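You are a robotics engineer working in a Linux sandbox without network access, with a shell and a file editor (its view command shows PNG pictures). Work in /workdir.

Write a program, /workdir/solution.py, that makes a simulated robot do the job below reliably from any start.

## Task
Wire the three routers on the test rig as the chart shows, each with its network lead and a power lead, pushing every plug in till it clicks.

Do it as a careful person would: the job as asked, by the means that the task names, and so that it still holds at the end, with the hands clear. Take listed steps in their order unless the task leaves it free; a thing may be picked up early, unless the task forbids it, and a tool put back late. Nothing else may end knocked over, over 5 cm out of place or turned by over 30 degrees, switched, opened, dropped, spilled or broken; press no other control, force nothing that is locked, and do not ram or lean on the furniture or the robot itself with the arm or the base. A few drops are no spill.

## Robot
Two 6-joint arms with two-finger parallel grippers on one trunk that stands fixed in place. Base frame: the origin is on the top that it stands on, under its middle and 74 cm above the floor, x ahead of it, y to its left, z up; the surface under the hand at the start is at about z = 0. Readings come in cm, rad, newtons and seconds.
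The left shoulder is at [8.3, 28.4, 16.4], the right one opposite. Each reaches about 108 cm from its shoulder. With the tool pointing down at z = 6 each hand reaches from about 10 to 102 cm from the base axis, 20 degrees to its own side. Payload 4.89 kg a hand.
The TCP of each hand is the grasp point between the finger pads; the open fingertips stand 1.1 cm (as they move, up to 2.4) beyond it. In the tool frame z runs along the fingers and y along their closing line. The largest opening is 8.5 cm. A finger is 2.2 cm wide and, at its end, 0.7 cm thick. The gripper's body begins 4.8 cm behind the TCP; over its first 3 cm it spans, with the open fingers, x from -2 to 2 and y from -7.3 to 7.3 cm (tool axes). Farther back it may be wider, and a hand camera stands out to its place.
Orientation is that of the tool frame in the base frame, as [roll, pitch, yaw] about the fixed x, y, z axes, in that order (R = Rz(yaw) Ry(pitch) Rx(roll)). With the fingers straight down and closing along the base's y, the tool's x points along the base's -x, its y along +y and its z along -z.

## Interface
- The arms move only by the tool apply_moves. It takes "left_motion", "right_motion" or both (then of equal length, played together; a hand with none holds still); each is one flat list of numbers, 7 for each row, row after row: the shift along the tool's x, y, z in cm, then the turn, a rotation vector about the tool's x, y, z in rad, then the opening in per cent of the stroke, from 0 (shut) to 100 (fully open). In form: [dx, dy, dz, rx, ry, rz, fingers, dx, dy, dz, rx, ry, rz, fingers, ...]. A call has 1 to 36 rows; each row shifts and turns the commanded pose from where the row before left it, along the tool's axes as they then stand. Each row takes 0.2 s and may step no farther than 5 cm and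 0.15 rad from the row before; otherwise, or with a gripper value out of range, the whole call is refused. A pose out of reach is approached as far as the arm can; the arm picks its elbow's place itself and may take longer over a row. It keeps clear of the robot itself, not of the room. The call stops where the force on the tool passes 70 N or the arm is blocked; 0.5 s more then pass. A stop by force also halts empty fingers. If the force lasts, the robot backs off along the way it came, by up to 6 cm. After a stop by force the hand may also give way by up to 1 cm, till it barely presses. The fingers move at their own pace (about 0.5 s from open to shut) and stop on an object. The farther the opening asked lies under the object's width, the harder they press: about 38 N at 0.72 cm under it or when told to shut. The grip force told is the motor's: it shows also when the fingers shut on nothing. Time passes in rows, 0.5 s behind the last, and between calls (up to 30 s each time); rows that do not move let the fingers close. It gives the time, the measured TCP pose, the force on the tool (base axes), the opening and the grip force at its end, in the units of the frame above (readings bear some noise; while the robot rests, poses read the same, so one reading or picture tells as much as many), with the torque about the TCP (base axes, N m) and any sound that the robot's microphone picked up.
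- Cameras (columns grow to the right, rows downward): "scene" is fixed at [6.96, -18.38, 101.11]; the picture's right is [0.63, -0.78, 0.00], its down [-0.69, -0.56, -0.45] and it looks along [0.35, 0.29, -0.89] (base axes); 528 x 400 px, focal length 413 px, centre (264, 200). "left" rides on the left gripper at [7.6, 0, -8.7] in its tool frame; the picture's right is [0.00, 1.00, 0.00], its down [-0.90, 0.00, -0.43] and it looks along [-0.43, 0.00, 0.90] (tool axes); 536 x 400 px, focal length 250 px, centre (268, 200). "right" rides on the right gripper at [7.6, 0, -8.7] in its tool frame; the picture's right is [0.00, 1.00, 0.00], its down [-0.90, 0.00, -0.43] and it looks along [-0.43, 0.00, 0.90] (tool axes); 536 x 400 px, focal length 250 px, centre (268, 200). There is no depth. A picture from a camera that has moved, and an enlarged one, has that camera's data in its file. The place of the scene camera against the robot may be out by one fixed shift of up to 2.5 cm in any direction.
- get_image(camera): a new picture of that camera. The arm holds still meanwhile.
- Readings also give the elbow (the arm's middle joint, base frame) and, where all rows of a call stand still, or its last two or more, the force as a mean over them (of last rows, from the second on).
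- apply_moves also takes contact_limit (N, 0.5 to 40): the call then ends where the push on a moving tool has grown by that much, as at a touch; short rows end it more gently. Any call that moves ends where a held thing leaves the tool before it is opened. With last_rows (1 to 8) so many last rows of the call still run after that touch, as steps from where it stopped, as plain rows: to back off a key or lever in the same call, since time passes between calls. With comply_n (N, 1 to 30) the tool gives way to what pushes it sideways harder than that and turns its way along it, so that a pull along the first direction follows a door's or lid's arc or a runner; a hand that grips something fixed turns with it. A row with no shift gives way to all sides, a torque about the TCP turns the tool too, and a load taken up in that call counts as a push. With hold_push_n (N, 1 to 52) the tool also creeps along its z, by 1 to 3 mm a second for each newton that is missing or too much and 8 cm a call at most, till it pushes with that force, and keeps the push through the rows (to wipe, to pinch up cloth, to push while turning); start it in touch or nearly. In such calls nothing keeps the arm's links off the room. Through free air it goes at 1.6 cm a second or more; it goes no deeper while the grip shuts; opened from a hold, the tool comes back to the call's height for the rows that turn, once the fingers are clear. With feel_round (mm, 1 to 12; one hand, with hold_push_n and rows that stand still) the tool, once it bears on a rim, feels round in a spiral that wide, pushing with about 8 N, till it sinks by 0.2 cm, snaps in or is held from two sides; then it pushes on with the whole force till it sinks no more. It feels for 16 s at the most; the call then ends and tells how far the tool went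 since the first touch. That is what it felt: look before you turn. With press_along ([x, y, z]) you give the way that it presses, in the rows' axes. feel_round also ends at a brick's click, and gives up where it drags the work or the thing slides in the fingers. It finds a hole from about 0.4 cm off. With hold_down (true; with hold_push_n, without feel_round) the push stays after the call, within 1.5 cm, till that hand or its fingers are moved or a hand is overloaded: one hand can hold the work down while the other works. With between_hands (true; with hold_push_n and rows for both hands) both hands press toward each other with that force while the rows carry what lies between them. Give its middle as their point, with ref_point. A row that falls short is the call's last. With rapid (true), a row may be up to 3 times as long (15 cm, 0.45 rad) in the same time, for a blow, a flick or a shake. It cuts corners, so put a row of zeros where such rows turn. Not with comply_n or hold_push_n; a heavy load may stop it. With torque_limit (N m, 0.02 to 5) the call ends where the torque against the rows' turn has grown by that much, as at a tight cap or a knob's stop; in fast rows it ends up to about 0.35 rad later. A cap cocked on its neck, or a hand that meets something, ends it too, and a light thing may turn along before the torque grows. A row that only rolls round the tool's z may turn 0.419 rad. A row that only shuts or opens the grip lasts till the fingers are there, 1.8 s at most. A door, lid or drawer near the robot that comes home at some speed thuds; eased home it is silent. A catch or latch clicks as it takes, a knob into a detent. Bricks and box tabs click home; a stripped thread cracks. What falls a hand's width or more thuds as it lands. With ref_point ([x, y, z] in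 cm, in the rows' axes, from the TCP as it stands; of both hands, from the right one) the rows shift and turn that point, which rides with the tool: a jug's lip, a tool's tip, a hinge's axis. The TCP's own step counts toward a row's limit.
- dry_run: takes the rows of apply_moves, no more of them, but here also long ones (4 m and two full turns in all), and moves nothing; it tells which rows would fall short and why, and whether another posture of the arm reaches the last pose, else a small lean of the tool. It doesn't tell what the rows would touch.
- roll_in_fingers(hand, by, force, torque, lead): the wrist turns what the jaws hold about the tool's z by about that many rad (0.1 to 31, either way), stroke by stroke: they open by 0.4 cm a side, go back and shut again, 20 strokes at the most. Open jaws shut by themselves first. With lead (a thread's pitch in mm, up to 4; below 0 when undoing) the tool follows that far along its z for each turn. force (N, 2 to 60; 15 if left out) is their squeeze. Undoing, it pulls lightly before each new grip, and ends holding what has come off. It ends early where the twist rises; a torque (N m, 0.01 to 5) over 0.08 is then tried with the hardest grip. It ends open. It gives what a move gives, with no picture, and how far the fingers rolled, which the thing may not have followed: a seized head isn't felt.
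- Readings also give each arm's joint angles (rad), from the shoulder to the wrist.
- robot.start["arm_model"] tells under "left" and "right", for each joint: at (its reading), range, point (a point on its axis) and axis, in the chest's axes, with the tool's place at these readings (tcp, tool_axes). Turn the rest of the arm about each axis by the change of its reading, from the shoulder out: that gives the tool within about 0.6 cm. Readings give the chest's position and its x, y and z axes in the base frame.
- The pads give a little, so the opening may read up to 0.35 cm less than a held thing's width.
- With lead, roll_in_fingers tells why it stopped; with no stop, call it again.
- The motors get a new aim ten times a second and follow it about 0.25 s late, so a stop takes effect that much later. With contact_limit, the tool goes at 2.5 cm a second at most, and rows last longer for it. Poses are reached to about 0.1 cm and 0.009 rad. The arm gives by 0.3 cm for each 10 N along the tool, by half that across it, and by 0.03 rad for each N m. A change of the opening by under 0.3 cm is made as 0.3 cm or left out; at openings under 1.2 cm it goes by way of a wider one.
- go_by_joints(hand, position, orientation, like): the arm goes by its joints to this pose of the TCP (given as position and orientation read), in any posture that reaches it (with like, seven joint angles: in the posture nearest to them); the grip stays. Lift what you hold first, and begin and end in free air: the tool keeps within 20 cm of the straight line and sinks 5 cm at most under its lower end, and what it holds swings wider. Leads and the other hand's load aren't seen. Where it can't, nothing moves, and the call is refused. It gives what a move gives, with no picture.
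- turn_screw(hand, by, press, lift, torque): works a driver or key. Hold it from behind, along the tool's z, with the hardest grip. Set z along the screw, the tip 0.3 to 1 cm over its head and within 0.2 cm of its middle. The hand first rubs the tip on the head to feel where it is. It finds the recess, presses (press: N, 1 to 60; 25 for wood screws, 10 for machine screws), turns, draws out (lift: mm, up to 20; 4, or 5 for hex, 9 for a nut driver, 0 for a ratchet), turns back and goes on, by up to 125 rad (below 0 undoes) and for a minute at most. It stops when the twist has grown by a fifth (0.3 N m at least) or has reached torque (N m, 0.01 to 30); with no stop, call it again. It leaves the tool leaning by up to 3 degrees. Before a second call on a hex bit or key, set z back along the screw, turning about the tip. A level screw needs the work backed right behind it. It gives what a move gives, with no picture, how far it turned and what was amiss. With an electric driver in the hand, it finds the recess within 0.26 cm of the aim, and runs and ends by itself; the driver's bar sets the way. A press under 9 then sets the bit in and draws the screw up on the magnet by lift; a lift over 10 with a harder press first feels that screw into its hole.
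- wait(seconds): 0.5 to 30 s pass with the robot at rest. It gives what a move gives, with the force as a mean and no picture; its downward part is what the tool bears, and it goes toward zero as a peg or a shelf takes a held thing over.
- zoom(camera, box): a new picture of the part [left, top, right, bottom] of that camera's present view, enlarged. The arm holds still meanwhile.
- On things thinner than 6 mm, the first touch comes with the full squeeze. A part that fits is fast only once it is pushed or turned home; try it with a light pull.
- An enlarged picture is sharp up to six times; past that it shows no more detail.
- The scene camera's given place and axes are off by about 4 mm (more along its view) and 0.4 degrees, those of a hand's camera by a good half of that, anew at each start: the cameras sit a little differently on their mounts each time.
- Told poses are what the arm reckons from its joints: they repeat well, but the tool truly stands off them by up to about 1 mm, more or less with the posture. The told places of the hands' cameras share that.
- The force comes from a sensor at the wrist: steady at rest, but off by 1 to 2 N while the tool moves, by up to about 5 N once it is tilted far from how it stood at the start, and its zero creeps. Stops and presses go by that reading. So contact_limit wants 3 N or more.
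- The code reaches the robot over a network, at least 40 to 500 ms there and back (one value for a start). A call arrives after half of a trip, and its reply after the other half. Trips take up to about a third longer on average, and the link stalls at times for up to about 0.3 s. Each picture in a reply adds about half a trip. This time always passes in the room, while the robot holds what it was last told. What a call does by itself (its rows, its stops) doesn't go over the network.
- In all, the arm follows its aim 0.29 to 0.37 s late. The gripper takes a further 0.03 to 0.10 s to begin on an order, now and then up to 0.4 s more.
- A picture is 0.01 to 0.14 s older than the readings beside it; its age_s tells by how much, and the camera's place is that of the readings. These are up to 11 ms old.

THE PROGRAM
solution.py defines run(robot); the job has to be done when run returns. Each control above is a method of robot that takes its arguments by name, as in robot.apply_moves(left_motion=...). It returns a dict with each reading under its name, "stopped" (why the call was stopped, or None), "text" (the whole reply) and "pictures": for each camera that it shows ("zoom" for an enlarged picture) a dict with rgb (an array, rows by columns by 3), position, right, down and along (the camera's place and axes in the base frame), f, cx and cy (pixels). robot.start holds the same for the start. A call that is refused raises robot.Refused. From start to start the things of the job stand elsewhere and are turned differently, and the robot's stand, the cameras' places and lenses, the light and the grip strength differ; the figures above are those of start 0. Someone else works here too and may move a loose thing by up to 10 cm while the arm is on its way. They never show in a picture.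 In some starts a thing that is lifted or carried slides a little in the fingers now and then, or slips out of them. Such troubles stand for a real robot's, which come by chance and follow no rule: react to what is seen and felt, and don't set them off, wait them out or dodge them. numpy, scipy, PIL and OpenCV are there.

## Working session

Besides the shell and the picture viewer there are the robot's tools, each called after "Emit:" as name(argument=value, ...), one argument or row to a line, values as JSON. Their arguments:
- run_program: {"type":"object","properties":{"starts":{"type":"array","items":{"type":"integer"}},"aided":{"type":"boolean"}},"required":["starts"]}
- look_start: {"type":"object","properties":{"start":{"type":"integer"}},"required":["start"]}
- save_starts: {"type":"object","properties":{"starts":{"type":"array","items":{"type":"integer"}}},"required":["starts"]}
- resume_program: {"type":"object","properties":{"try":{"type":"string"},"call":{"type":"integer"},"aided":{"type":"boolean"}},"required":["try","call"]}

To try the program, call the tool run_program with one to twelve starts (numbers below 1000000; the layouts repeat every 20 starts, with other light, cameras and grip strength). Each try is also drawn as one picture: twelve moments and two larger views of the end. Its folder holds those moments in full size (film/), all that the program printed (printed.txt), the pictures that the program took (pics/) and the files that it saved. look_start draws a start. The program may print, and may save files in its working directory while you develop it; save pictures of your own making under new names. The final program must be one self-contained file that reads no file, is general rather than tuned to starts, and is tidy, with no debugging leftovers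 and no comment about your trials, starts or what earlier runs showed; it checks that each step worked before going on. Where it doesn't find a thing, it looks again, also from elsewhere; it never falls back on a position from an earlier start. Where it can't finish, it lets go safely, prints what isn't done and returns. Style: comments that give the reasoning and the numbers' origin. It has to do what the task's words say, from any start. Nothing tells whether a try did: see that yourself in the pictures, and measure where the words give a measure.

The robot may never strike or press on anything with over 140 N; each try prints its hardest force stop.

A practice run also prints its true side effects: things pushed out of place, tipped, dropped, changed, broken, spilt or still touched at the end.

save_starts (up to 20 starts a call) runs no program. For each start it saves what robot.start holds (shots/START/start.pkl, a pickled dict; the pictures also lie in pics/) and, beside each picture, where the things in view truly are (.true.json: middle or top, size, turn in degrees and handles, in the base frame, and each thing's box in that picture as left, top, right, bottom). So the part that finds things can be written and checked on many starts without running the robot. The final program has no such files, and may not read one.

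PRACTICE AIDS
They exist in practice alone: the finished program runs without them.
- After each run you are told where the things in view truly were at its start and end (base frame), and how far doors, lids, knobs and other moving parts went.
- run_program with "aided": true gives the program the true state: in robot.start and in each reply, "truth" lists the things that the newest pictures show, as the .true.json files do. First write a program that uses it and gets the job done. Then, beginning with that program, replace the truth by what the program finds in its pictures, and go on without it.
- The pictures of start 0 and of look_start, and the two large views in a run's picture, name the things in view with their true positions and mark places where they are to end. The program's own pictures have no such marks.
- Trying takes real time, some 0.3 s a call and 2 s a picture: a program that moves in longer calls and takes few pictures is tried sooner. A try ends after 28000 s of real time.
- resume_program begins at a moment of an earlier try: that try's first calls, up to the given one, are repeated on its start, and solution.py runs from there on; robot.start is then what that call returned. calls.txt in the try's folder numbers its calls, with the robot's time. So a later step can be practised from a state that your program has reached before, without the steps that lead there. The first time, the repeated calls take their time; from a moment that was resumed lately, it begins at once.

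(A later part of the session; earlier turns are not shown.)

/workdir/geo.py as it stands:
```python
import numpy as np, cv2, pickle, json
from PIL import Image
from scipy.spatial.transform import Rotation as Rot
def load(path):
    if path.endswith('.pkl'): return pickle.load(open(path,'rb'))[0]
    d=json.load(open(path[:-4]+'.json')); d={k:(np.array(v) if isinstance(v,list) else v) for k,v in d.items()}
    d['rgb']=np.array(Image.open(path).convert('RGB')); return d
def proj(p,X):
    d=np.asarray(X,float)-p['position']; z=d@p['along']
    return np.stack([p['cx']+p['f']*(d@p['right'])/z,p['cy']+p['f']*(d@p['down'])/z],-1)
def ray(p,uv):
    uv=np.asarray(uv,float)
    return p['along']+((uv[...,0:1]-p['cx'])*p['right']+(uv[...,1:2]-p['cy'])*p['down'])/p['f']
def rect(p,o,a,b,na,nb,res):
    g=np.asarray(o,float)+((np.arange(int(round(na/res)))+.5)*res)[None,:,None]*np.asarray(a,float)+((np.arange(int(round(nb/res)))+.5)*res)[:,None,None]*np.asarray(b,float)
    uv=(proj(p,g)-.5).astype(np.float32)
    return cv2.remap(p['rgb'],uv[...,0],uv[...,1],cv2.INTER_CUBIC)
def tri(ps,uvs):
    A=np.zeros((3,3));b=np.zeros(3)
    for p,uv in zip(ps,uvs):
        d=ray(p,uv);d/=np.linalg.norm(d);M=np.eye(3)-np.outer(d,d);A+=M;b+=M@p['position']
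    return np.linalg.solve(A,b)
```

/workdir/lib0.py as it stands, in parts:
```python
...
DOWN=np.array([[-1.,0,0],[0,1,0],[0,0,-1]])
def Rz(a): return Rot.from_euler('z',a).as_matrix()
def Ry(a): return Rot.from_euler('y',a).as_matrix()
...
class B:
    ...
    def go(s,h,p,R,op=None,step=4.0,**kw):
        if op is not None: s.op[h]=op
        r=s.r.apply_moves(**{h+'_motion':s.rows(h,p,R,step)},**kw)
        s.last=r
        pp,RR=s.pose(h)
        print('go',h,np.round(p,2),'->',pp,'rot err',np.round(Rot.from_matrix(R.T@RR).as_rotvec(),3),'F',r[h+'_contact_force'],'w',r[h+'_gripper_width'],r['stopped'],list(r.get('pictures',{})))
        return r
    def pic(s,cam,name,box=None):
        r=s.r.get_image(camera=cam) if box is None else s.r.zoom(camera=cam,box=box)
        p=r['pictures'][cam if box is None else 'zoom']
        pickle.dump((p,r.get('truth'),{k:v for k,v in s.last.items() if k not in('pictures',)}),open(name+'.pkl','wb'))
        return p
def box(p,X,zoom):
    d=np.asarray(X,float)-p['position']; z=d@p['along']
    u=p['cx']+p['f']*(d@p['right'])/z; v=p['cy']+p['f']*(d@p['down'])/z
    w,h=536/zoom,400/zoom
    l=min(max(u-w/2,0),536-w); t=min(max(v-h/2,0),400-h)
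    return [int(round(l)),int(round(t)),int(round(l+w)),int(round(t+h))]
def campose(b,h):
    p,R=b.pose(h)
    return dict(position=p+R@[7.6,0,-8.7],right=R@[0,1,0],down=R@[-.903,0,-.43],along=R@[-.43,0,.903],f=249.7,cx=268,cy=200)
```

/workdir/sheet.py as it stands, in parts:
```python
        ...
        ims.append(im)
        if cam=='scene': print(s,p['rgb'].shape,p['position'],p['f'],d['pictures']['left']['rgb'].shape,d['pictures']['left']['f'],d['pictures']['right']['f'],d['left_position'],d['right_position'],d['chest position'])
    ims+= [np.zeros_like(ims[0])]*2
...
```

Emit:
run_program(
  starts=[0],
)

```text
start 0: the program ran to its end; ended at 51 s after 46 calls; force stops 0; side effects: none; picture: runs/004_start0/film.png
truly, at the start (base frame, cm): yellow network lead middle [38.4, 18.8, 1.7]; yellow network plug middle [38.4, 36.0, 2.0], turned 0.0 degrees; yellow network plug middle [38.4, 1.5, 2.0], turned -180.0 degrees; green network lead middle [35.2, -1.3, 1.7]; green network plug middle [35.2, 17.5, 2.0], turned 0.0 degrees; green network plug middle [35.2, -20.0, 2.0], turned -180.0 degrees; red network lead middle [32.0, 5.7, 1.7]; red network plug middle [32.0, 35.5, 2.0], turned 0.0 degrees; red network plug middle [32.0, -24.0, 2.0], turned -180.0 degrees; black power lead middle [28.7, 10.8, 1.6]; black power plug middle [28.8, 36.8, 2.0], turned 0.0 degrees; black power plug middle [28.8, -15.3, 2.0], turned 180.0 degrees; black power lead middle [25.5, 0.7, 1.6]; black power plug middle [25.6, 26.8, 2.0], turned 0.0 degrees; black power plug middle [25.6, -25.3, 2.0], turned 180.0 degrees; black power lead middle [22.6, 7.8, 1.6]
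truly, at the end (base frame, cm): yellow network lead middle [38.4, 18.8, 1.7]; yellow network plug middle [38.4, 36.0, 2.0], turned 0.0 degrees; yellow network plug middle [38.4, 1.5, 2.0], turned -180.0 degrees; green network lead middle [35.2, -1.3, 1.7]; green network plug middle [35.2, 17.5, 2.0], turned 0.0 degrees; green network plug middle [35.2, -20.0, 2.0], turned -180.0 degrees; red network lead middle [32.0, 5.7, 1.7]; red network plug middle [32.0, 35.5, 2.0], turned 0.0 degrees; black power lead middle [28.7, 10.8, 1.6]; black power plug middle [28.8, 36.8, 2.0], turned 0.0 degrees; black power plug middle [28.8, -15.3, 2.0], turned 180.0 degrees; black power lead middle [25.5, 0.7, 1.6]; black power plug middle [25.6, 26.8, 2.0], turned 0.0 degrees; black power plug middle [25.6, -25.3, 2.0], turned 180.0 degrees; black power lead middle [22.6, 7.8, 1.6]; black power plug middle [22.6, 33.8, 2.0], turned 0.0 degrees
e []
go right [ 30 -50  35] -> [ 30.02 -49.94  35.06] rot err [-0.002 -0.002  0.   ] F [0.1, 0.4, 0.0] w 8.52 None []
go left [39. 36. 10.] -> [38.17 35.83 15.09] rot err [-0.003  0.141  0.002] F [-1.0, -0.6, 1.9] w 8.52 None []
go left [42.   34.36 14.  ] -> [42.04 34.29 14.  ] rot err [-0.004 -0.002 -0.003] F [-1.1, 0.0, 1.0] w 8.52 None []
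go left [42.   37.64 14.  ] -> [41.95 37.67 13.99] rot err [0.006 0.    0.001] F [-0.2, -0.6, 0.3] w 8.52 None []
go left [39. 21. 10.] -> [38.97 21.04 10.08] rot err [-0.003 -0.003 -0.005] F [-1.1, -0.2, 1.8] w 8.52 None []
go left [42.   19.36 14.  ] -> [42.03 19.36 13.88] rot err [-0.004  0.001  0.005] F [-1.3, -0.2, 0.4] w 8.52 None []
go left [42.   22.64 14.  ] -> [42.06 22.59 14.06] rot err [ 0.002 -0.002  0.001] F [-0.2, -0.6, 0.2] w 8.52 None []
go left [39.  6. 10.] -> [38.99  5.98 10.  ] rot err [ 0.002 -0.    -0.001] F [-0.6, -0.2, 1.6] w 8.52 None []
go left [42.    4.36 14.  ] -> [41.95  4.41 13.97] rot err [-0.002 -0.003 -0.005] F [-0.7, 0.2, 0.2] w 8.52 None []
go left [42.    7.64 14.  ] -> [42.07  7.62 14.  ] rot err [0.002 0.    0.001] F [-0.3, -0.5, 0.3] w 8.52 None []
go left [39. -8. 10.] -> [38.91 -8.03 10.01] rot err [ 0.001 -0.002 -0.   ] F [-1.0, -0.1, 1.5] w 8.52 None []
go left [42.   -9.64 14.  ] -> [42.07 -9.67 14.03] rot err [-0.004 -0.     0.002] F [-0.5, 0.2, 0.2] w 8.52 None []
go left [42.   -6.36 14.  ] -> [42.02 -6.34 13.93] rot err [ 0.004 -0.002 -0.   ] F [0.0, -0.4, 0.6] w 8.52 None []
go left [ 39. -23.  10.] -> [ 38.97 -23.01  10.  ] rot err [-0.001 -0.     0.001] F [-0.4, -0.6, 1.5] w 8.52 None []
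go left [ 42.   -24.64  14.  ] -> [ 42.01 -24.57  14.02] rot err [ 0.002 -0.001 -0.005] F [-0.4, 0.1, 0.4] w 8.52 None []
go left [ 42.   -21.36  14.  ] -> [ 41.99 -21.37  14.04] rot err [-0.    -0.002  0.004] F [0.0, -0.5, 0.3] w 8.52 None []
go left [35 15 20] -> [35.02 14.96 20.1 ] rot err [0.008 0.004 0.004] F [-0.4, -0.4, 0.4] w 1.48 None []
go right [ 35 -15  25] -> [ 34.98 -15.01  24.95] rot err [-0.001  0.002  0.   ] F [-0.4, -0.6, 0.6] w 8.52 None []
go right [35 -2 27] -> [35.05 -2.08 27.02] rot err [-0.001  0.001  0.   ] F [-0.7, -1.8, -1.8] w 8.52 None []
go left [35 15 20] -> [35.04 14.96 19.99] rot err [-0.004 -0.002 -0.004] F [-0.2, -0.3, 0.4] w 1.48 None []
go left [35 15 20] -> [34.97 15.04 19.98] rot err [ 0.006 -0.    -0.004] F [0.2, -0.3, 0.4] w 2.6 None []
go left [35 15 20] -> [35.03 14.98 19.97] rot err [-0.003 -0.002  0.005] F [-0.1, -0.3, 0.4] w 0.0 None []
```

```bash
cd /workdir; python3 - <<'E'
from geo import *
R='runs/004_start0/'
ims=[load(R+f'face{k}.pkl')['rgb'][::-1,::-1] for k in [0,1,2,3,4,5,9,10,11]]
Image.fromarray(np.vstack([np.hstack(ims[i:i+3]) for i in range(0,9,3)])).save('view/a.png')
ims=[load(R+f'{k}.pkl')['rgb'][::-1,::-1] for k in ['side0','side1','self0','side3','side4','side5']]
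Image.fromarray(np.vstack([np.hstack(ims[i:i+3]) for i in range(0,6,3)])).save('view/b.png')
E
```

```text
(no output)
```

View /workdir/view/a.png

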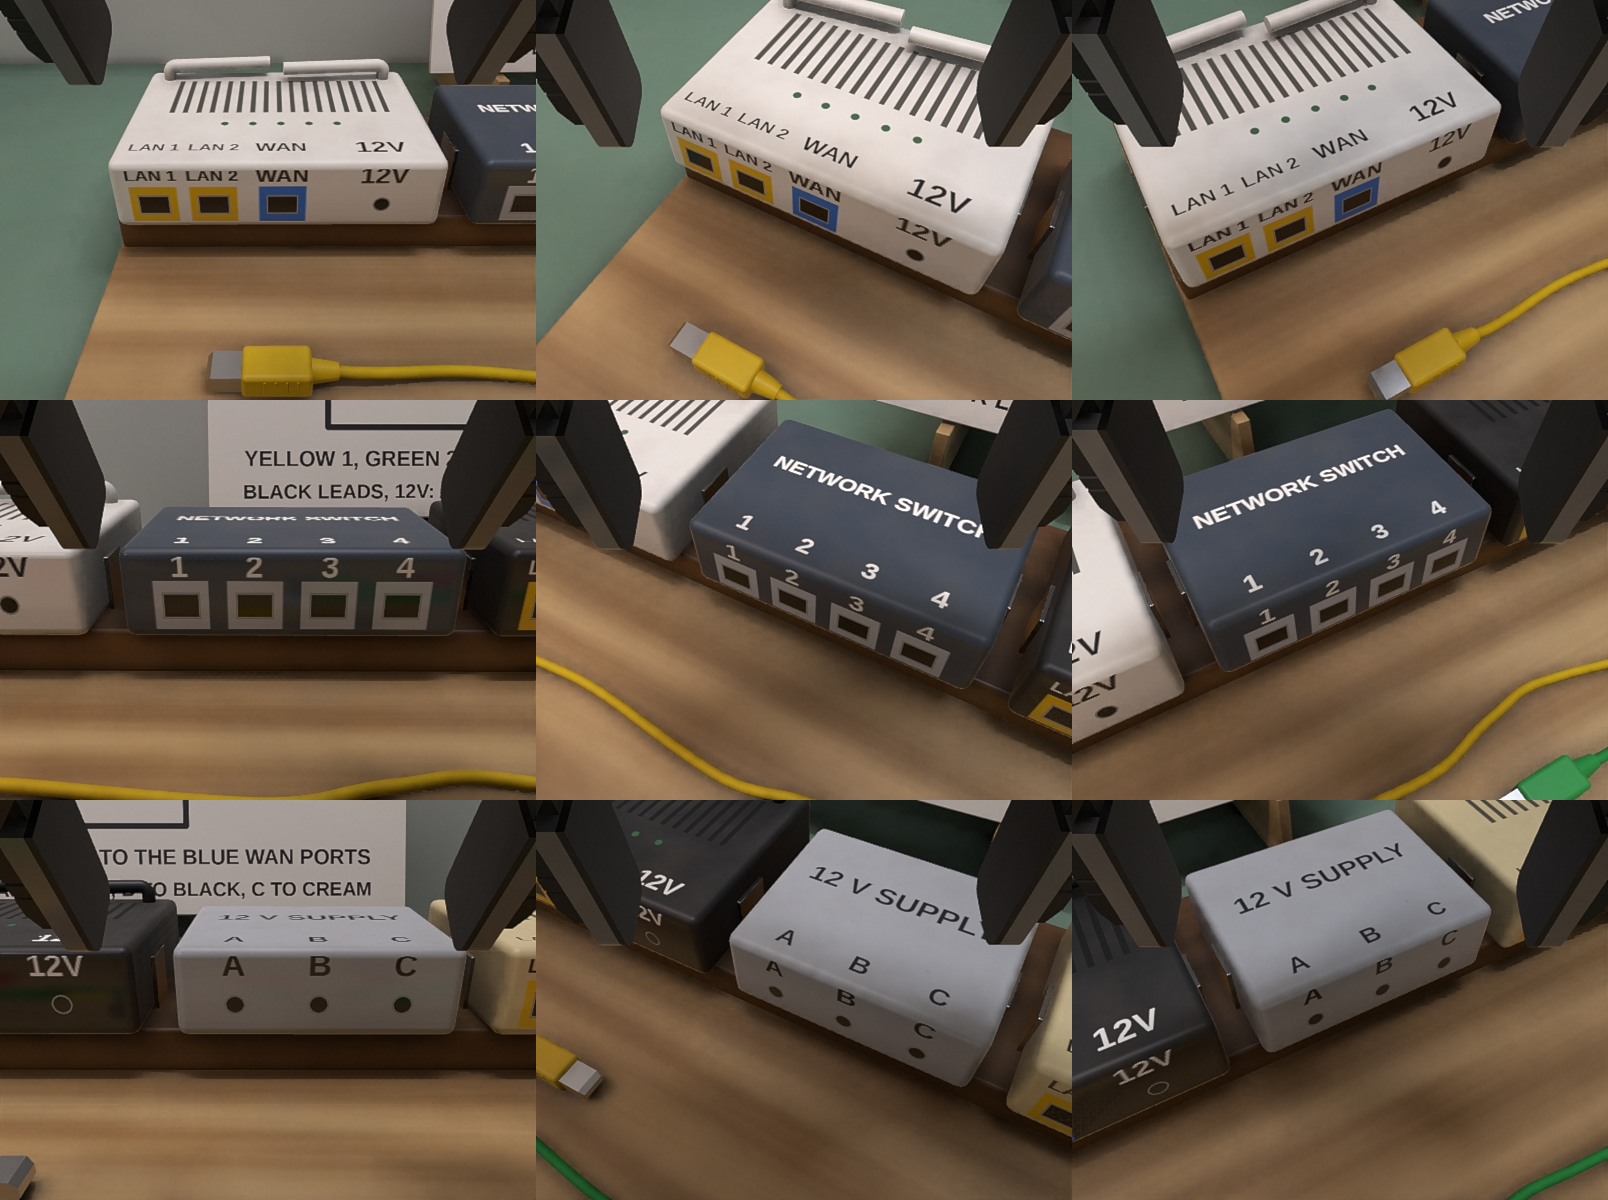

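View /workdir/view/b.png

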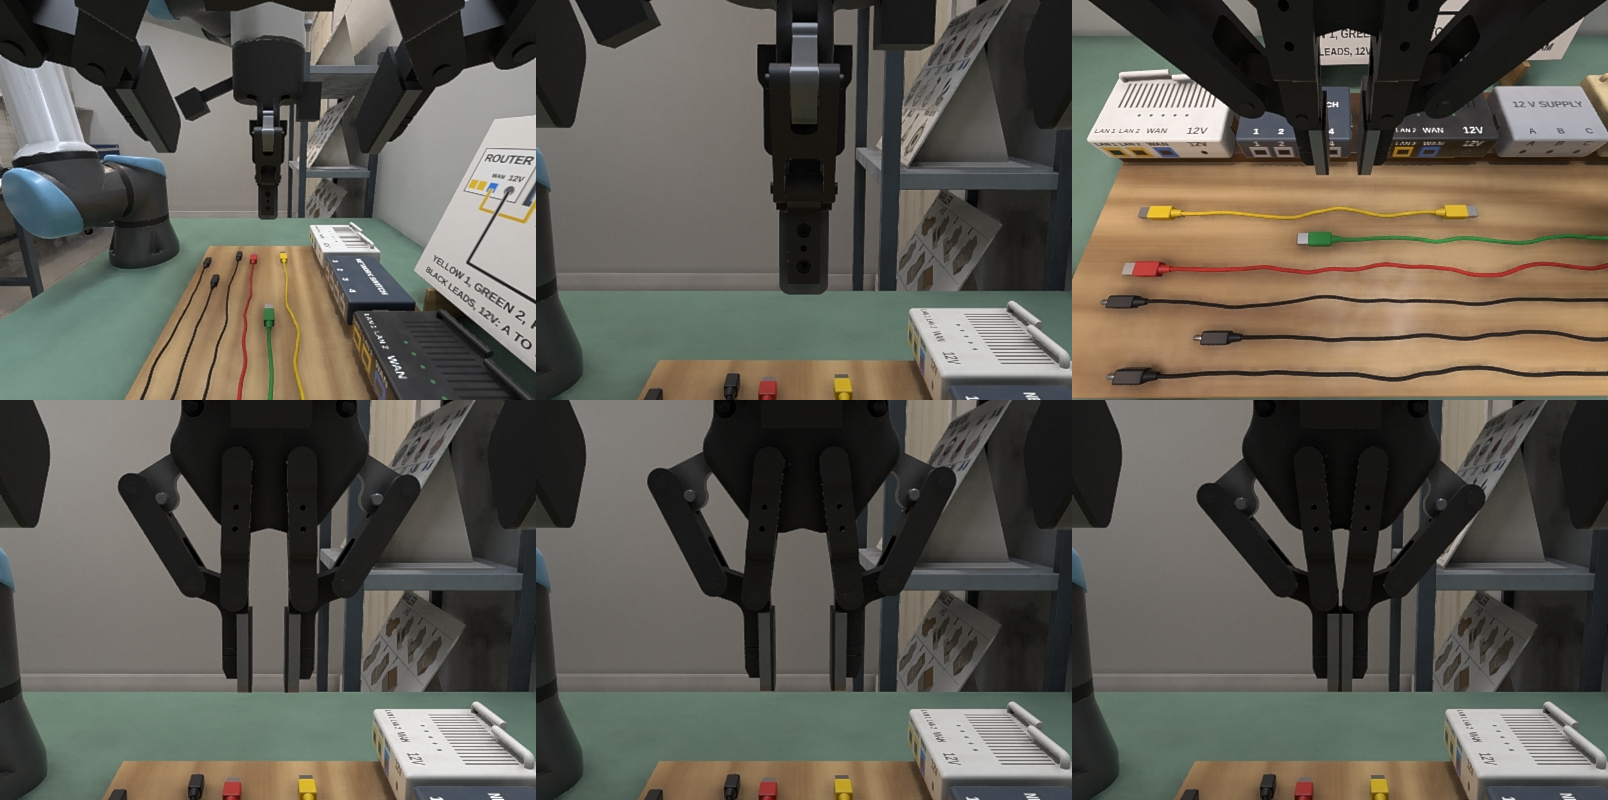

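```bash
cd /workdir; python3 - <<'E'
from geo import *
R='runs/004_start0/'
rows=[]
for i,y in enumerate([36,21,6,-8,-23]):
    ims=[]
    for k in range(3):
        p=load(R+f'face{i*3+k}.pkl')
        im=rect(p,[45.2,y+8,8.5],[0,-1,0],[0,0,-1],16,7.5,0.03).copy()
        for yy in range(17): cv2.line(im,(int(yy/0.03),0),(int(yy/0.03),8),(255,0,0),1)
        for zz in range(8): cv2.line(im,(0,int((zz+.5)/0.03)),(8,int((zz+.5)/0.03)),(255,0,0),1)
        ims.append(im)
    rows.append(np.hstack(ims))
Image.fromarray(np.vstack(rows)).save('view/a.png')
E
```

```text
(no output)
```

View /workdir/view/a.png

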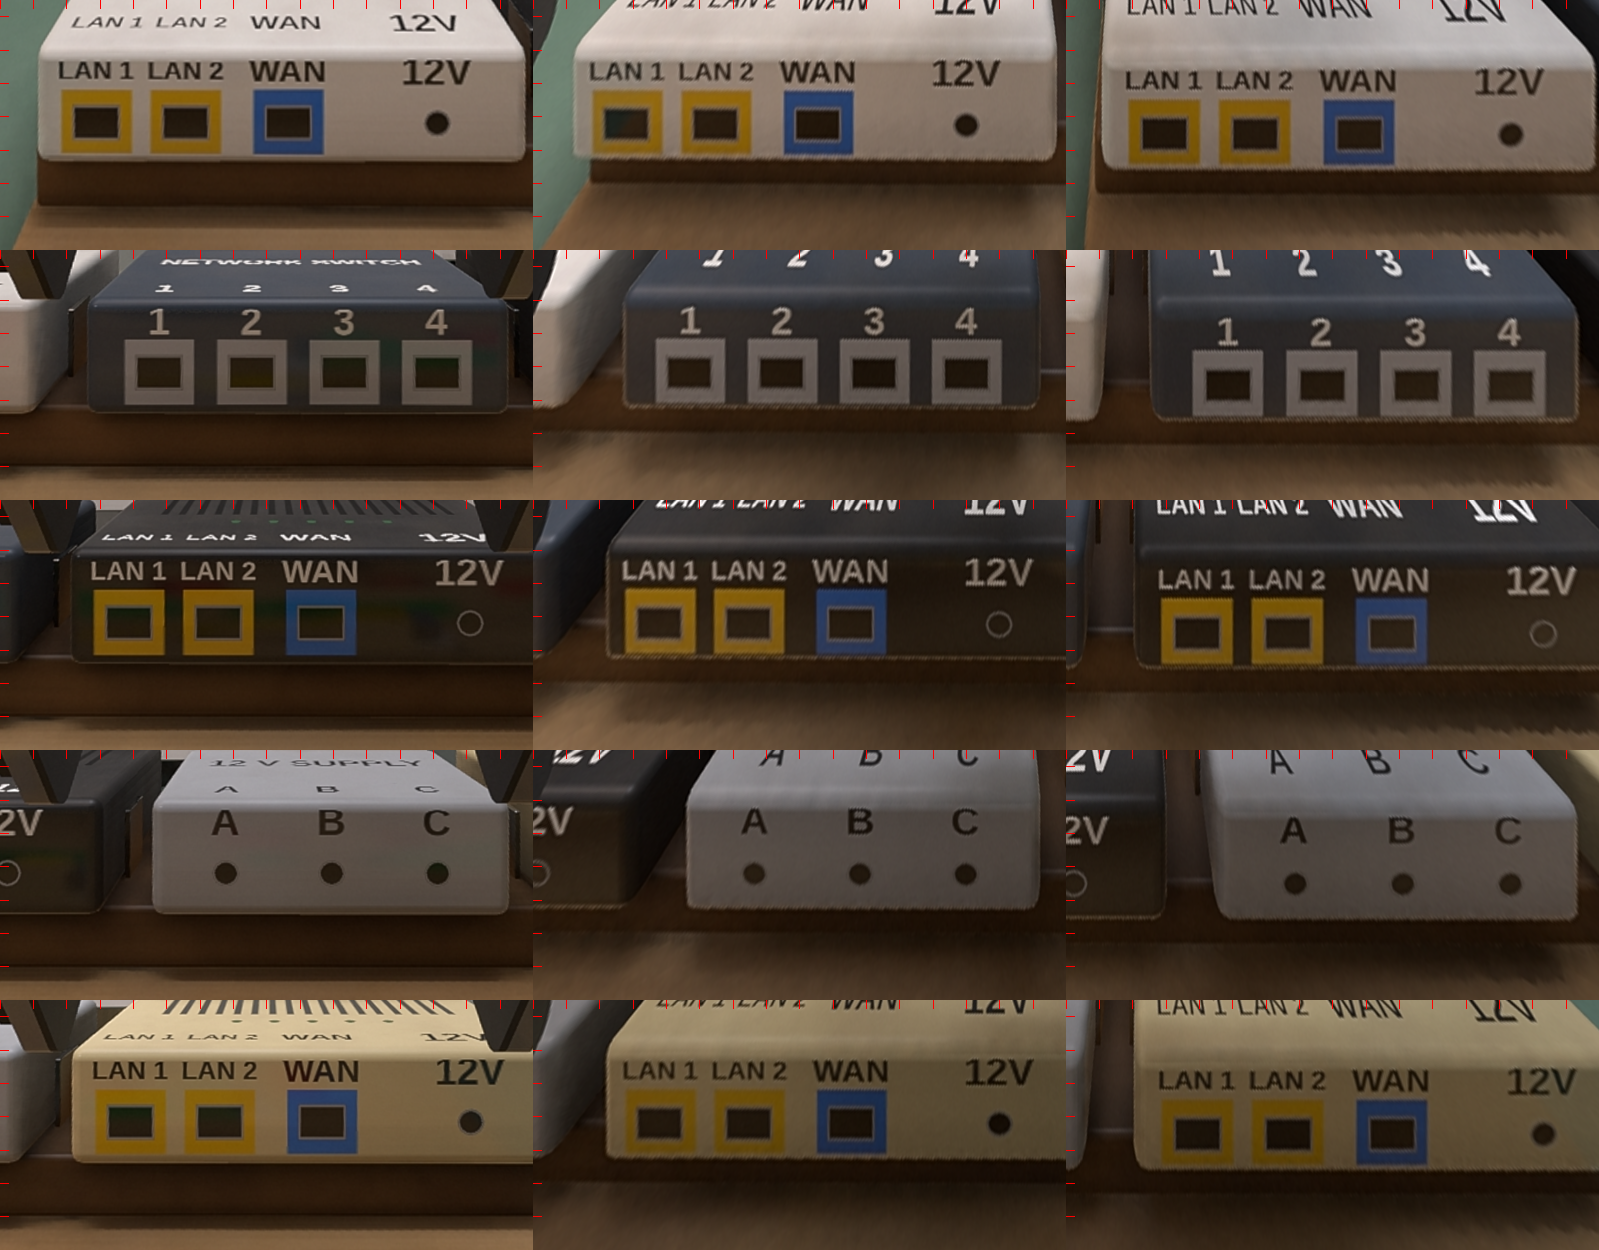

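```bash
cd /workdir; cat > ba0.py <<'E'
from geo import *
from scipy.optimize import least_squares
from scipy.signal import fftconvolve
R='runs/004_start0/'
Y={0:[41.1,38.4,35.35,30.9],1:[24.25,21.45,18.7,15.9],2:[10.15,7.45,4.4,-0.1],3:[-6.8,-10,-13.15],4:[-18.9,-21.6,-24.7,-29.15]}
def sym(p,c,rw,rh,res=0.02):
    c=np.array(c,float)
    for it,S in enumerate([0.5,0.1]):
        n=1.8
        im=rect(p,c+[0,n,n],[0,-1,0],[0,0,-1],2*n,2*n,res).astype(np.float32)
        im=cv2.GaussianBlur(im,(0,0),1.2)
        im=im-cv2.GaussianBlur(im,(0,0),6)
        N=im.shape[0]; a=int(rw/res); b=int(rh/res); s=int(S/res)
        best=np.zeros((2*s+1,2*s+1))
        for i in range(-s,s+1):
            for j in range(-s,s+1):
                P=im[N//2+i-b:N//2+i+b,N//2+j-a:N//2+j+a]
                best[i+s,j+s]=(P*P[::-1,::-1]).sum()
        i,j=np.unravel_index(best.argmax(),best.shape)
        i=min(max(i,1),2*s-1);j=min(max(j,1),2*s-1)
        di=(best[i-1,j]-best[i+1,j])/(2*(best[i-1,j]+best[i+1,j]-2*best[i,j])); dj=(best[i,j-1]-best[i,j+1])/(2*(best[i,j-1]+best[i,j+1]-2*best[i,j]))
        c=c+[0,-(j-s+dj)*res,-(i-s+di)*res]
    return c
obs=[];names=[]
for i in range(5):
    for k in range(3):
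        p,_,last=pickle.load(open(R+f'face{i*3+k}.pkl','rb'))
        T=np.array(last['left_position']);RT=Rot.from_euler('xyz',last['left_orientation']).as_matrix()
        if i==0: print(RT.T@(p['position']-T),RT.T@p['right'],RT.T@p['along'])
        for j,y in enumerate(Y[i]):
            rnd=(i==3) or (i%2==0 and j==3)
            c=sym(p,[45.2,y,4.7],*( (0.55,0.55) if rnd else (0.85,0.65)))
            if (i,j) not in names: names.append((i,j))
            obs.append((names.index((i,j)),p,proj(p,c),i*3+k))
pickle.dump((obs,names),open('ba0.pkl','wb'))
def corr(p,m):
    C=np.stack([p['right'],p['down'],p['along']],1)
    q=dict(p);q['position']=p['position']+C@m[:3];C2=C@Rot.from_rotvec(m[3:6]).as_matrix()
    q['right'],q['down'],q['along']=C2.T
    return q
def res(x):
    P=x[6:].reshape(-1,3)
    return np.concatenate([(proj(corr(p,x[:6]),P[n])-uv) for n,p,uv,_ in obs]+[x[:3]/0.25*0.3,x[3:6]/0.004*0.3])
x0=np.concatenate([np.zeros(6),np.array([[45.2,Y[i][j],4.8] for i,j in names]).ravel()])
s=least_squares(res,x0)
np.set_printoptions(precision=3,suppress=True,linewidth=150)
print(s.x[:6],np.sqrt(np.mean(s.fun[:-6]**2)),np.abs(s.fun[:-6]).max())
for n,P in zip(names,s.x[6:].reshape(-1,3)): print(n,P)
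print(np.sqrt(np.diag(np.linalg.inv(s.jac.T@s.jac)))[:9]*0.3)
E
python3 ba0.py
```

```text
[ 7.53516297 -0.02632966 -8.67709201] [-2.47752956e-03  1.00000849e+00 -1.65431979e-04] [-0.43053598 -0.00099909  0.90262389]
[ 7.56360382 -0.05102864 -8.72609267] [-8.12607941e-04  1.00001757e+00 -9.36476138e-04] [-4.30052524e-01  5.11954300e-04  9.02732443e-01]
[ 7.53896667e+00 -5.31911756e-03 -8.70445594e+00] [-1.17400844e-03  1.00001736e+00 -7.63059797e-04] [-4.30388411e-01  1.19449033e-04  9.02564564e-01]
[ 0.359 -0.069 -0.334  0.002 -0.007  0.004] 0.21473293984969014 0.5517295754390261
(0, 0) [45.01  41.367  4.815]
(0, 1) [44.99  38.668  4.814]
(0, 2) [44.966 35.567  4.815]
(0, 3) [44.935 31.063  4.812]
(1, 0) [44.993 24.478  4.821]
(1, 1) [44.978 21.68   4.817]
(1, 2) [44.966 18.877  4.809]
(1, 3) [44.953 16.07   4.802]
(2, 0) [45.022 10.393  4.806]
(2, 1) [45.005  7.69   4.803]
(2, 2) [44.988  4.582  4.796]
(2, 3) [44.962  0.066  4.787]
(3, 0) [44.991 -6.522  4.808]
(3, 1) [44.971 -9.726  4.804]
(3, 2) [ 44.953 -12.932   4.798]
(4, 0) [ 45.004 -18.635   4.824]
(4, 1) [ 44.986 -21.335   4.823]
(4, 2) [ 44.976 -24.434   4.822]
(4, 3) [ 44.952 -28.941   4.815]
[0.034 0.044 0.08  0.002 0.002 0.002 0.02  0.025 0.029]
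```

```bash
cd /workdir; cat lib0.py > solution.py; cat >> solution.py <<'E'
def show(r,h='left'):
    print('   ',r['clock'],r[h+'_position'],r[h+'_orientation'],'F',r[h+'_contact_force'],'T',r[h+'_wrist_torque'],'w',r[h+'_gripper_width'],r[h+'_grip_force'],r['stopped'],[ (k,v) for k,v in r.items() if 'sound' in k or 'hear' in k])
def run(robot):
    b=B(robot)
    b.go('left',[35,35,30],DOWN)
    b.go('right',[33,-20,30],DOWN)
    b.go('left',[38.4,35.8,12],Rz(np.pi/2)@DOWN,op=35)
    for i in range(3):
        r=robot.apply_moves(left_motion=[0,0,0,0,0,0,35]); show(r)
    r=robot.wait(seconds=1); show(r)
    for i in range(4):
        r=robot.apply_moves(left_motion=[0.05,0,0,0,0,0,35]); show(r)
    r=robot.apply_moves(left_motion=[0,0,2,0,0,0,35]*2); show(r)
    r=robot.apply_moves(left_motion=[0,0,-2,0,0,0,35]*2+[0,0,0,0,0,0,35]*3); show(r)
    b.last=r
    b.go('left',[38.4,35.8,5],Rz(np.pi/2)@DOWN,op=30)
    b.pic('left','a0',box(campose(b,'left'),[38.4,36,2],3))
    r=b.go('left',[38.4,35.8,3],Rz(np.pi/2)@DOWN,step=0.15,contact_limit=4); print(r['text'])
    r=robot.wait(seconds=0.5); show(r); b.last=r
    b.go('left',[38.4,35.8,4.1],Rz(np.pi/2)@DOWN)
    b.pic('left','a1',box(campose(b,'left'),[38.4,36,2],3))
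    b.op['left']=0
    r=robot.apply_moves(left_motion=[0,0,0,0,0,0,0]*3); show(r); b.last=r
    b.pic('left','a2',box(campose(b,'left'),[38.4,36,2],3))
    b.go('left',[38.4,35.8,9],Rz(np.pi/2)@DOWN)
    b.go('left',[39.5,35.55,6.9],DOWN)
    r=robot.wait(seconds=0.5); show(r); b.last=r
    b.pic('left','a3',box(campose(b,'left'),[42,35.5,4.8],3))
    b.pic('scene','a4',[140,110,300,230])
    b.go('right',[39,19,12],Rz(np.pi/2)@Ry(-0.7)@DOWN)
    b.pic('right','a5',box(campose(b,'right'),[42,35.5,4.8],5))
    b.go('left',[41.8,35.55,6.9],DOWN)
    b.pic('left','a6',box(campose(b,'left'),[44,35.5,4.8],4))
    b.pic('right','a7',box(campose(b,'right'),[43,35.5,4.8],6))
    r=b.go('left',[44.0,35.55,6.9],DOWN,step=0.1,contact_limit=5); print(r['text'])
    b.pic('left','a8',box(campose(b,'left'),[44,35.5,4.8],4))
    b.pic('right','a9',box(campose(b,'right'),[43,35.5,4.8],6))
E
```

```text
(no output)
```

Emit:
run_program(
  starts=[0],
  aided=true,
)

```text
start 0: the program ran to its end; ended at 38 s after 34 calls; force stops 0; side effects: rig yellow lead a is still touched; picture: runs/005_start0/film.png
truly, at the start (base frame, cm): yellow network lead middle [38.4, 18.8, 1.7]; yellow network plug middle [38.4, 36.0, 2.0], turned 0.0 degrees; yellow network plug middle [38.4, 1.5, 2.0], turned -180.0 degrees; green network lead middle [35.2, -1.3, 1.7]; green network plug middle [35.2, 17.5, 2.0], turned 0.0 degrees; green network plug middle [35.2, -20.0, 2.0], turned -180.0 degrees; red network lead middle [32.0, 5.7, 1.7]; red network plug middle [32.0, 35.5, 2.0], turned 0.0 degrees; red network plug middle [32.0, -24.0, 2.0], turned -180.0 degrees; black power lead middle [28.7, 10.8, 1.6]; black power plug middle [28.8, 36.8, 2.0], turned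 0.0 degrees; black power plug middle [28.8, -15.3, 2.0], turned 180.0 degrees; black power lead middle [25.5, 0.7, 1.6]; black power plug middle [25.6, 26.8, 2.0], turned 0.0 degrees; black power plug middle [25.6, -25.3, 2.0], turned 180.0 degrees; black power lead middle [22.6, 7.8, 1.6]
truly, at the end (base frame, cm): yellow network lead middle [36.2, 23.8, 2.6]; yellow network plug middle [42.9, 35.5, 4.8], turned -90.0 degrees; yellow network plug middle [37.8, 7.1, 2.0], turned -171.0 degrees; green network lead middle [35.2, -1.2, 1.7]; green network plug middle [35.2, 17.5, 2.0], turned 0.0 degrees; green network plug middle [35.2, -20.0, 2.0], turned -180.0 degrees; red network lead middle [32.0, 5.7, 1.7]; red network plug middle [32.0, 35.5, 2.0], turned 0.0 degrees; black power lead middle [28.7, 10.8, 1.6]; black power plug middle [28.8, 36.8, 2.0], turned 0.0 degrees; black power plug middle [28.8, -15.3, 2.0], turned 180.0 degrees; black power lead middle [25.5, 0.7, 1.6]; black power plug middle [25.6, 26.8, 2.0], turned 0.0 degrees; black power lead middle [22.6, 7.8, 1.6]; black power plug middle [22.6, 33.8, 2.0], turned 0.0 degrees; router test rig middle [38.8, 5.8, 4.1], turned -90.0 degrees
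.571, 0.288]
right_elbow: [-10.5, -46.18, 55.39]
left joints allow a turn about the tool's z of: [4.363, -1.571]
chest position: [0.0, -0.0, 16.4]
chest axes: [[1.0, 0.0, 0.0], [0.0, 1.0, 0.0], [0.0, 0.0, 1.0]]
stopped in row 11 (left hand): the force on the tool changed by as much as was asked; the commanded pose now lies on the row's line, as far along as the tool got
    22.4 [38.43, 35.75, 3.81] [3.136, 0.002, -1.572] F [-0.6, -0.2, 1.2] T [0.01, -0.1, 0.01] w 2.56 0.0 None []
go left [38.4 35.8  4.1] -> [38.39 35.75  4.07] rot err [0.007 0.    0.   ] F [-0.3, 0.3, 0.1] w 2.56 None []
    24.8 [38.36, 35.81, 4.08] [-3.135, 0.0, -1.571] F [0.0, -0.1, 0.4] T [0.0, 0.01, 0.0] w 1.48 37.8 None []
go left [38.4 35.8  9. ] -> [38.41 35.85  8.99] rot err [-0.006 -0.002  0.   ] F [-0.3, -0.1, -0.1] w 1.48 None []
go left [39.5  35.55  6.9 ] -> [39.55 35.49  6.97] rot err [ 0.004  0.002 -0.006] F [-0.2, -0.5, 0.4] w 1.52 None []
    30.1 [39.55, 35.5, 6.97] [-3.138, 0.0, -3.134] F [-0.1, -0.1, 0.6] T [-0.01, -0.03, 0.01] w 1.52 37.8 None []
go right [39 19 12] -> [38.92 19.03 11.93] rot err [-0.003  0.004  0.   ] F [-1.3, -1.9, -1.4] w 8.52 None []
go left [41.8  35.55  6.9 ] -> [41.81 35.52  6.85] rot err [-0.002 -0.005  0.002] F [-0.5, 0.2, 0.2] w 1.52 None []
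go left [44.   35.55  6.9 ] -> [42.72 35.55  6.85] rot err [-0.002 -0.005  0.002] F [-2.2, -0.3, 0.3] w 1.52 stopped in row 12 (left hand): the force on the tool changed by as much as was asked; the commanded pose now lies on the row's line, as far along as the tool got []
clock: 37.7
left_position: [42.72, 35.55, 6.85]
left_orientation: [3.14, 0.005, 3.14]
left_contact_force: [-2.2, -0.3, 0.3]
left_wrist_torque: [-0.04, -0.12, 0.01]
left_gripper_width: 1.52
left_grip_force: 37.8
left_joint angles: [-0.194, -0.072, 0.0, 2.429, 2.365, 1.571, -0.194]
left_elbow: [3.21, 40.69, 58.81]
right_position: [38.96, 18.95, 11.94]
right_orientation: [3.138, 0.7, -1.573]
right_contact_force: [-0.8, -1.5, -1.4]
right_wrist_torque: [0.28, -0.21, -0.07]
right_gripper_width: 8.52
right_grip_force: 0.0
right_joint angles: [0.7, 0.464, 0.0, 1.929, 2.889, 1.054, -0.737]
right_elbow: [20.08, -29.16, 54.42]
left joints allow a turn about the tool's z of: [2.793, -3.142]
chest position: [0.0, -0.0, 16.4]
chest axes: [[1.0, 0.0, 0.0], [0.0, 1.0, 0.0], [0.0, 0.0, 1.0]]
stopped in row 12 (left hand): the force on the tool changed by as much as was asked; the commanded pose now lies on the row's line, as far along as the tool got
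```

```bash
cd /workdir; head -24 runs/005_start0/printed.txt | cut -c1-220; cat > pk.py <<'E'
import sys
from geo import *
out=sys.argv[1]; cols=int(sys.argv[2]); R=sys.argv[3]
ims=[]
for k in sys.argv[4:]:
    p=load(f'{R}/{k}.pkl'); im=p['rgb']
    if im.shape[1]==536: im=im[::-1,::-1]
    o=np.zeros((402,538,3),np.uint8); o[:im.shape[0],:im.shape[1]]=im[:402,:538]
    cv2.putText(o,k,(4,14),0,0.45,(255,0,255),1); ims.append(o)
while len(ims)%cols: ims.append(np.zeros_like(ims[0]))
Image.fromarray(np.vstack([np.hstack(ims[i:i+cols]) for i in range(0,len(ims),cols)])).save('view/'+out+'.png')
E
python3 pk.py a 3 runs/005_start0 a0 a2 a3 a4 a5 a6 a7 a8 a9
```

```text
go left [35 35 30] -> [35.05 35.04 29.93] rot err [-0.001 -0.003  0.   ] F [-0.3, 0.2, 0.6] w 8.52 None []
go right [ 33 -20  30] -> [ 32.99 -20.01  30.01] rot err [-0.002 -0.003 -0.   ] F [-0.1, -0.4, 0.8] w 8.52 None []
go left [38.4 35.8 12. ] -> [38.48 35.81 12.07] rot err [ 0.002 -0.002  0.   ] F [-0.5, 0.5, 0.4] w 2.96 None []
    7.7 [38.47, 35.8, 12.09] [-3.14, 0.004, -1.572] F [-0.2, -0.2, 0.5] T [0.03, -0.03, 0.01] w 2.96 0.0 None []
    8.6 [38.47, 35.8, 12.09] [-3.14, 0.004, -1.572] F [-0.5, 0.1, 0.5] T [-0.02, -0.06, 0.01] w 2.96 0.0 None []
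    9.5 [38.47, 35.8, 12.09] [-3.14, 0.004, -1.572] F [-0.1, 0.0, 0.6] T [-0.02, -0.01, 0.01] w 2.96 0.0 None []
    11.1 [38.47, 35.8, 12.09] [-3.14, 0.004, -1.572] F [-0.4, 0.0, 0.8] T [-0.01, -0.06, 0.01] w 2.96 0.0 None []
    11.9 [38.47, 35.8, 12.09] [-3.14, 0.004, -1.572] F [-0.5, 0.1, 0.7] T [-0.02, -0.07, 0.01] w 2.96 0.1 None []
    12.8 [38.37, 35.76, 12.09] [-3.14, 0.004, -1.572] F [-0.4, -0.3, 0.8] T [0.03, -0.05, 0.01] w 2.96 0.1 None []
    13.7 [38.43, 35.68, 12.09] [-3.14, 0.004, -1.572] F [-0.6, 0.3, 0.9] T [-0.06, -0.09, 0.02] w 2.96 0.0 None []
    14.6 [38.43, 35.68, 12.09] [-3.14, 0.004, -1.572] F [-0.7, 0.0, 0.7] T [-0.03, -0.1, 0.01] w 2.96 0.0 None []
    15.7 [38.42, 35.65, 8.11] [-3.14, 0.004, -1.572] F [-0.4, 0.0, 0.7] T [0.0, -0.06, 0.0] w 2.96 0.0 None []
    17.4 [38.39, 35.64, 12.06] [-3.14, 0.004, -1.572] F [0.0, 0.1, -0.2] T [-0.02, 0.0, -0.01] w 2.96 0.0 None []
go left [38.4 35.8  5. ] -> [38.46 35.77  5.01] rot err [-0.     0.005  0.   ] F [-0.1, -0.2, 0.5] w 2.56 None []
go left [38.4 35.8  3. ] -> [38.43 35.75  3.81] rot err [-0.006 -0.002  0.001] F [-0.6, -0.6, 1.2] w 2.56 stopped in row 11 (left hand): the force on the tool changed by as much as was asked; the commanded pose now lies 
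clock: 21.3
left_position: [38.43, 35.75, 3.81]
left_orientation: [3.136, 0.002, -1.572]
left_contact_force: [-0.6, -0.6, 1.2]
left_wrist_torque: [0.06, -0.08, 0.0]
left_gripper_width: 2.56
left_grip_force: 0.1
left_joint angles: [-0.227, -0.098, 0.0, 2.566, 2.464, 1.573, 1.344]
left_elbow: [2.1, 40.4, 58.7]
```

View /workdir/view/a.png

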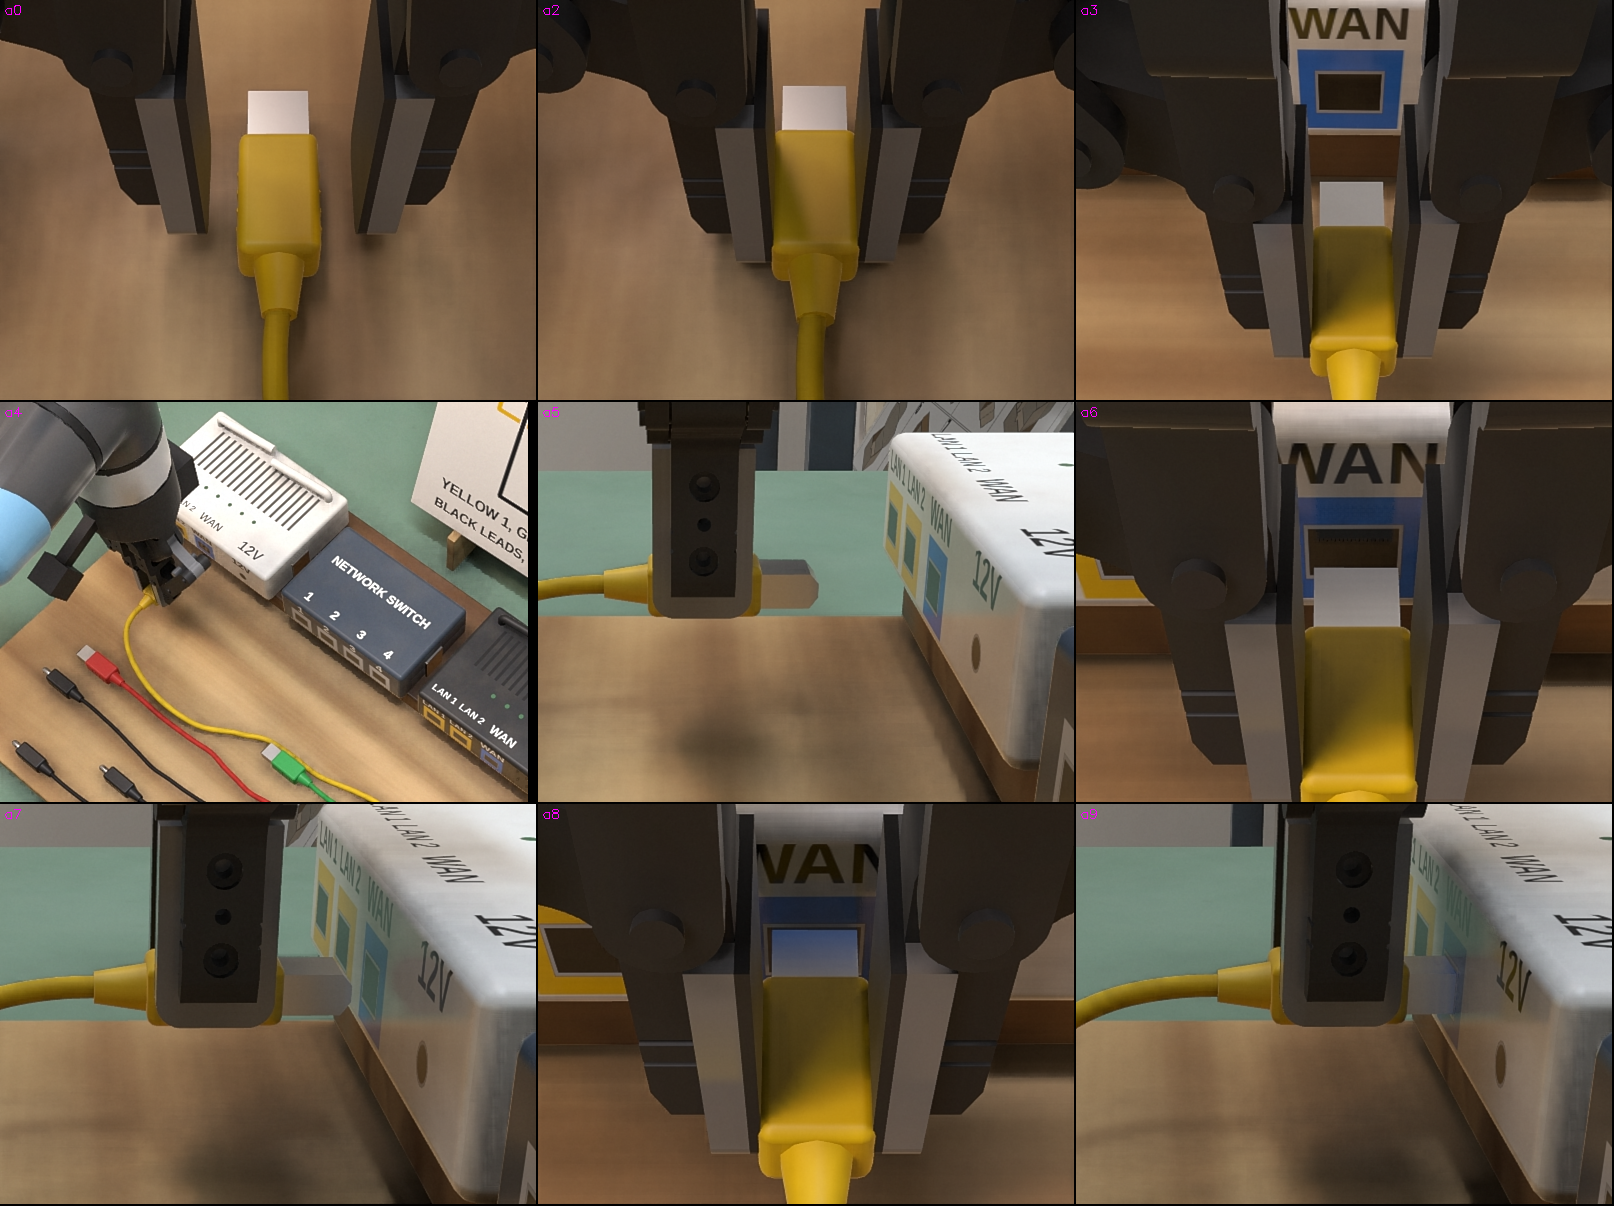

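```bash
cd /workdir; cat >> lib0.py <<'E'
def show(r,h='left'):
    t=[l for l in r['text'].split('\n') if not l.startswith(('left_','right_','clock','chest','left joints','right joints'))]
    print('   ',r['clock'],r[h+'_position'],r[h+'_orientation'],'F',r[h+'_contact_force'],'T',r[h+'_wrist_torque'],'w',r[h+'_gripper_width'],r[h+'_grip_force'],t)
E
cat lib0.py > solution.py; cat >> solution.py <<'E'
def run(robot):
    b=B(robot)
    for i in range(16):
        r=robot.apply_moves(left_motion=[-0.1,0,0,0,0,0,0]+[0]*7*2); show(r)
        if abs(r['left_contact_force'][0])>33: break
    print([k for k in r])
    b.last=robot.wait(seconds=0.5)
    b.pic('left','a8',box(campose(b,'left'),[44,35.5,4.8],4))
    b.pic('right','a9',box(campose(b,'right'),[43,35.5,4.8],6))
    for i in range(12):
        r=robot.apply_moves(left_motion=[0.1,0,0,0,0,0,0]+[0]*7*2); show(r)
        if r['left_contact_force'][0]>8: break
    b.pic('right','a10',box(campose(b,'right'),[43,35.5,4.8],6))
    r=robot.apply_moves(left_motion=[-0.1,0,0,0,0,0,0]+[0,0,0,0,0,0,22]*2); show(r)
    r=robot.apply_moves(left_motion=[0,0,-2,0,0,0,22]*2+[0,0,0,0,0,0,22]*2); show(r)
    b.pic('right','a11',box(campose(b,'right'),[43,35.5,4.8],6))
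E
```

```text
(no output)
```

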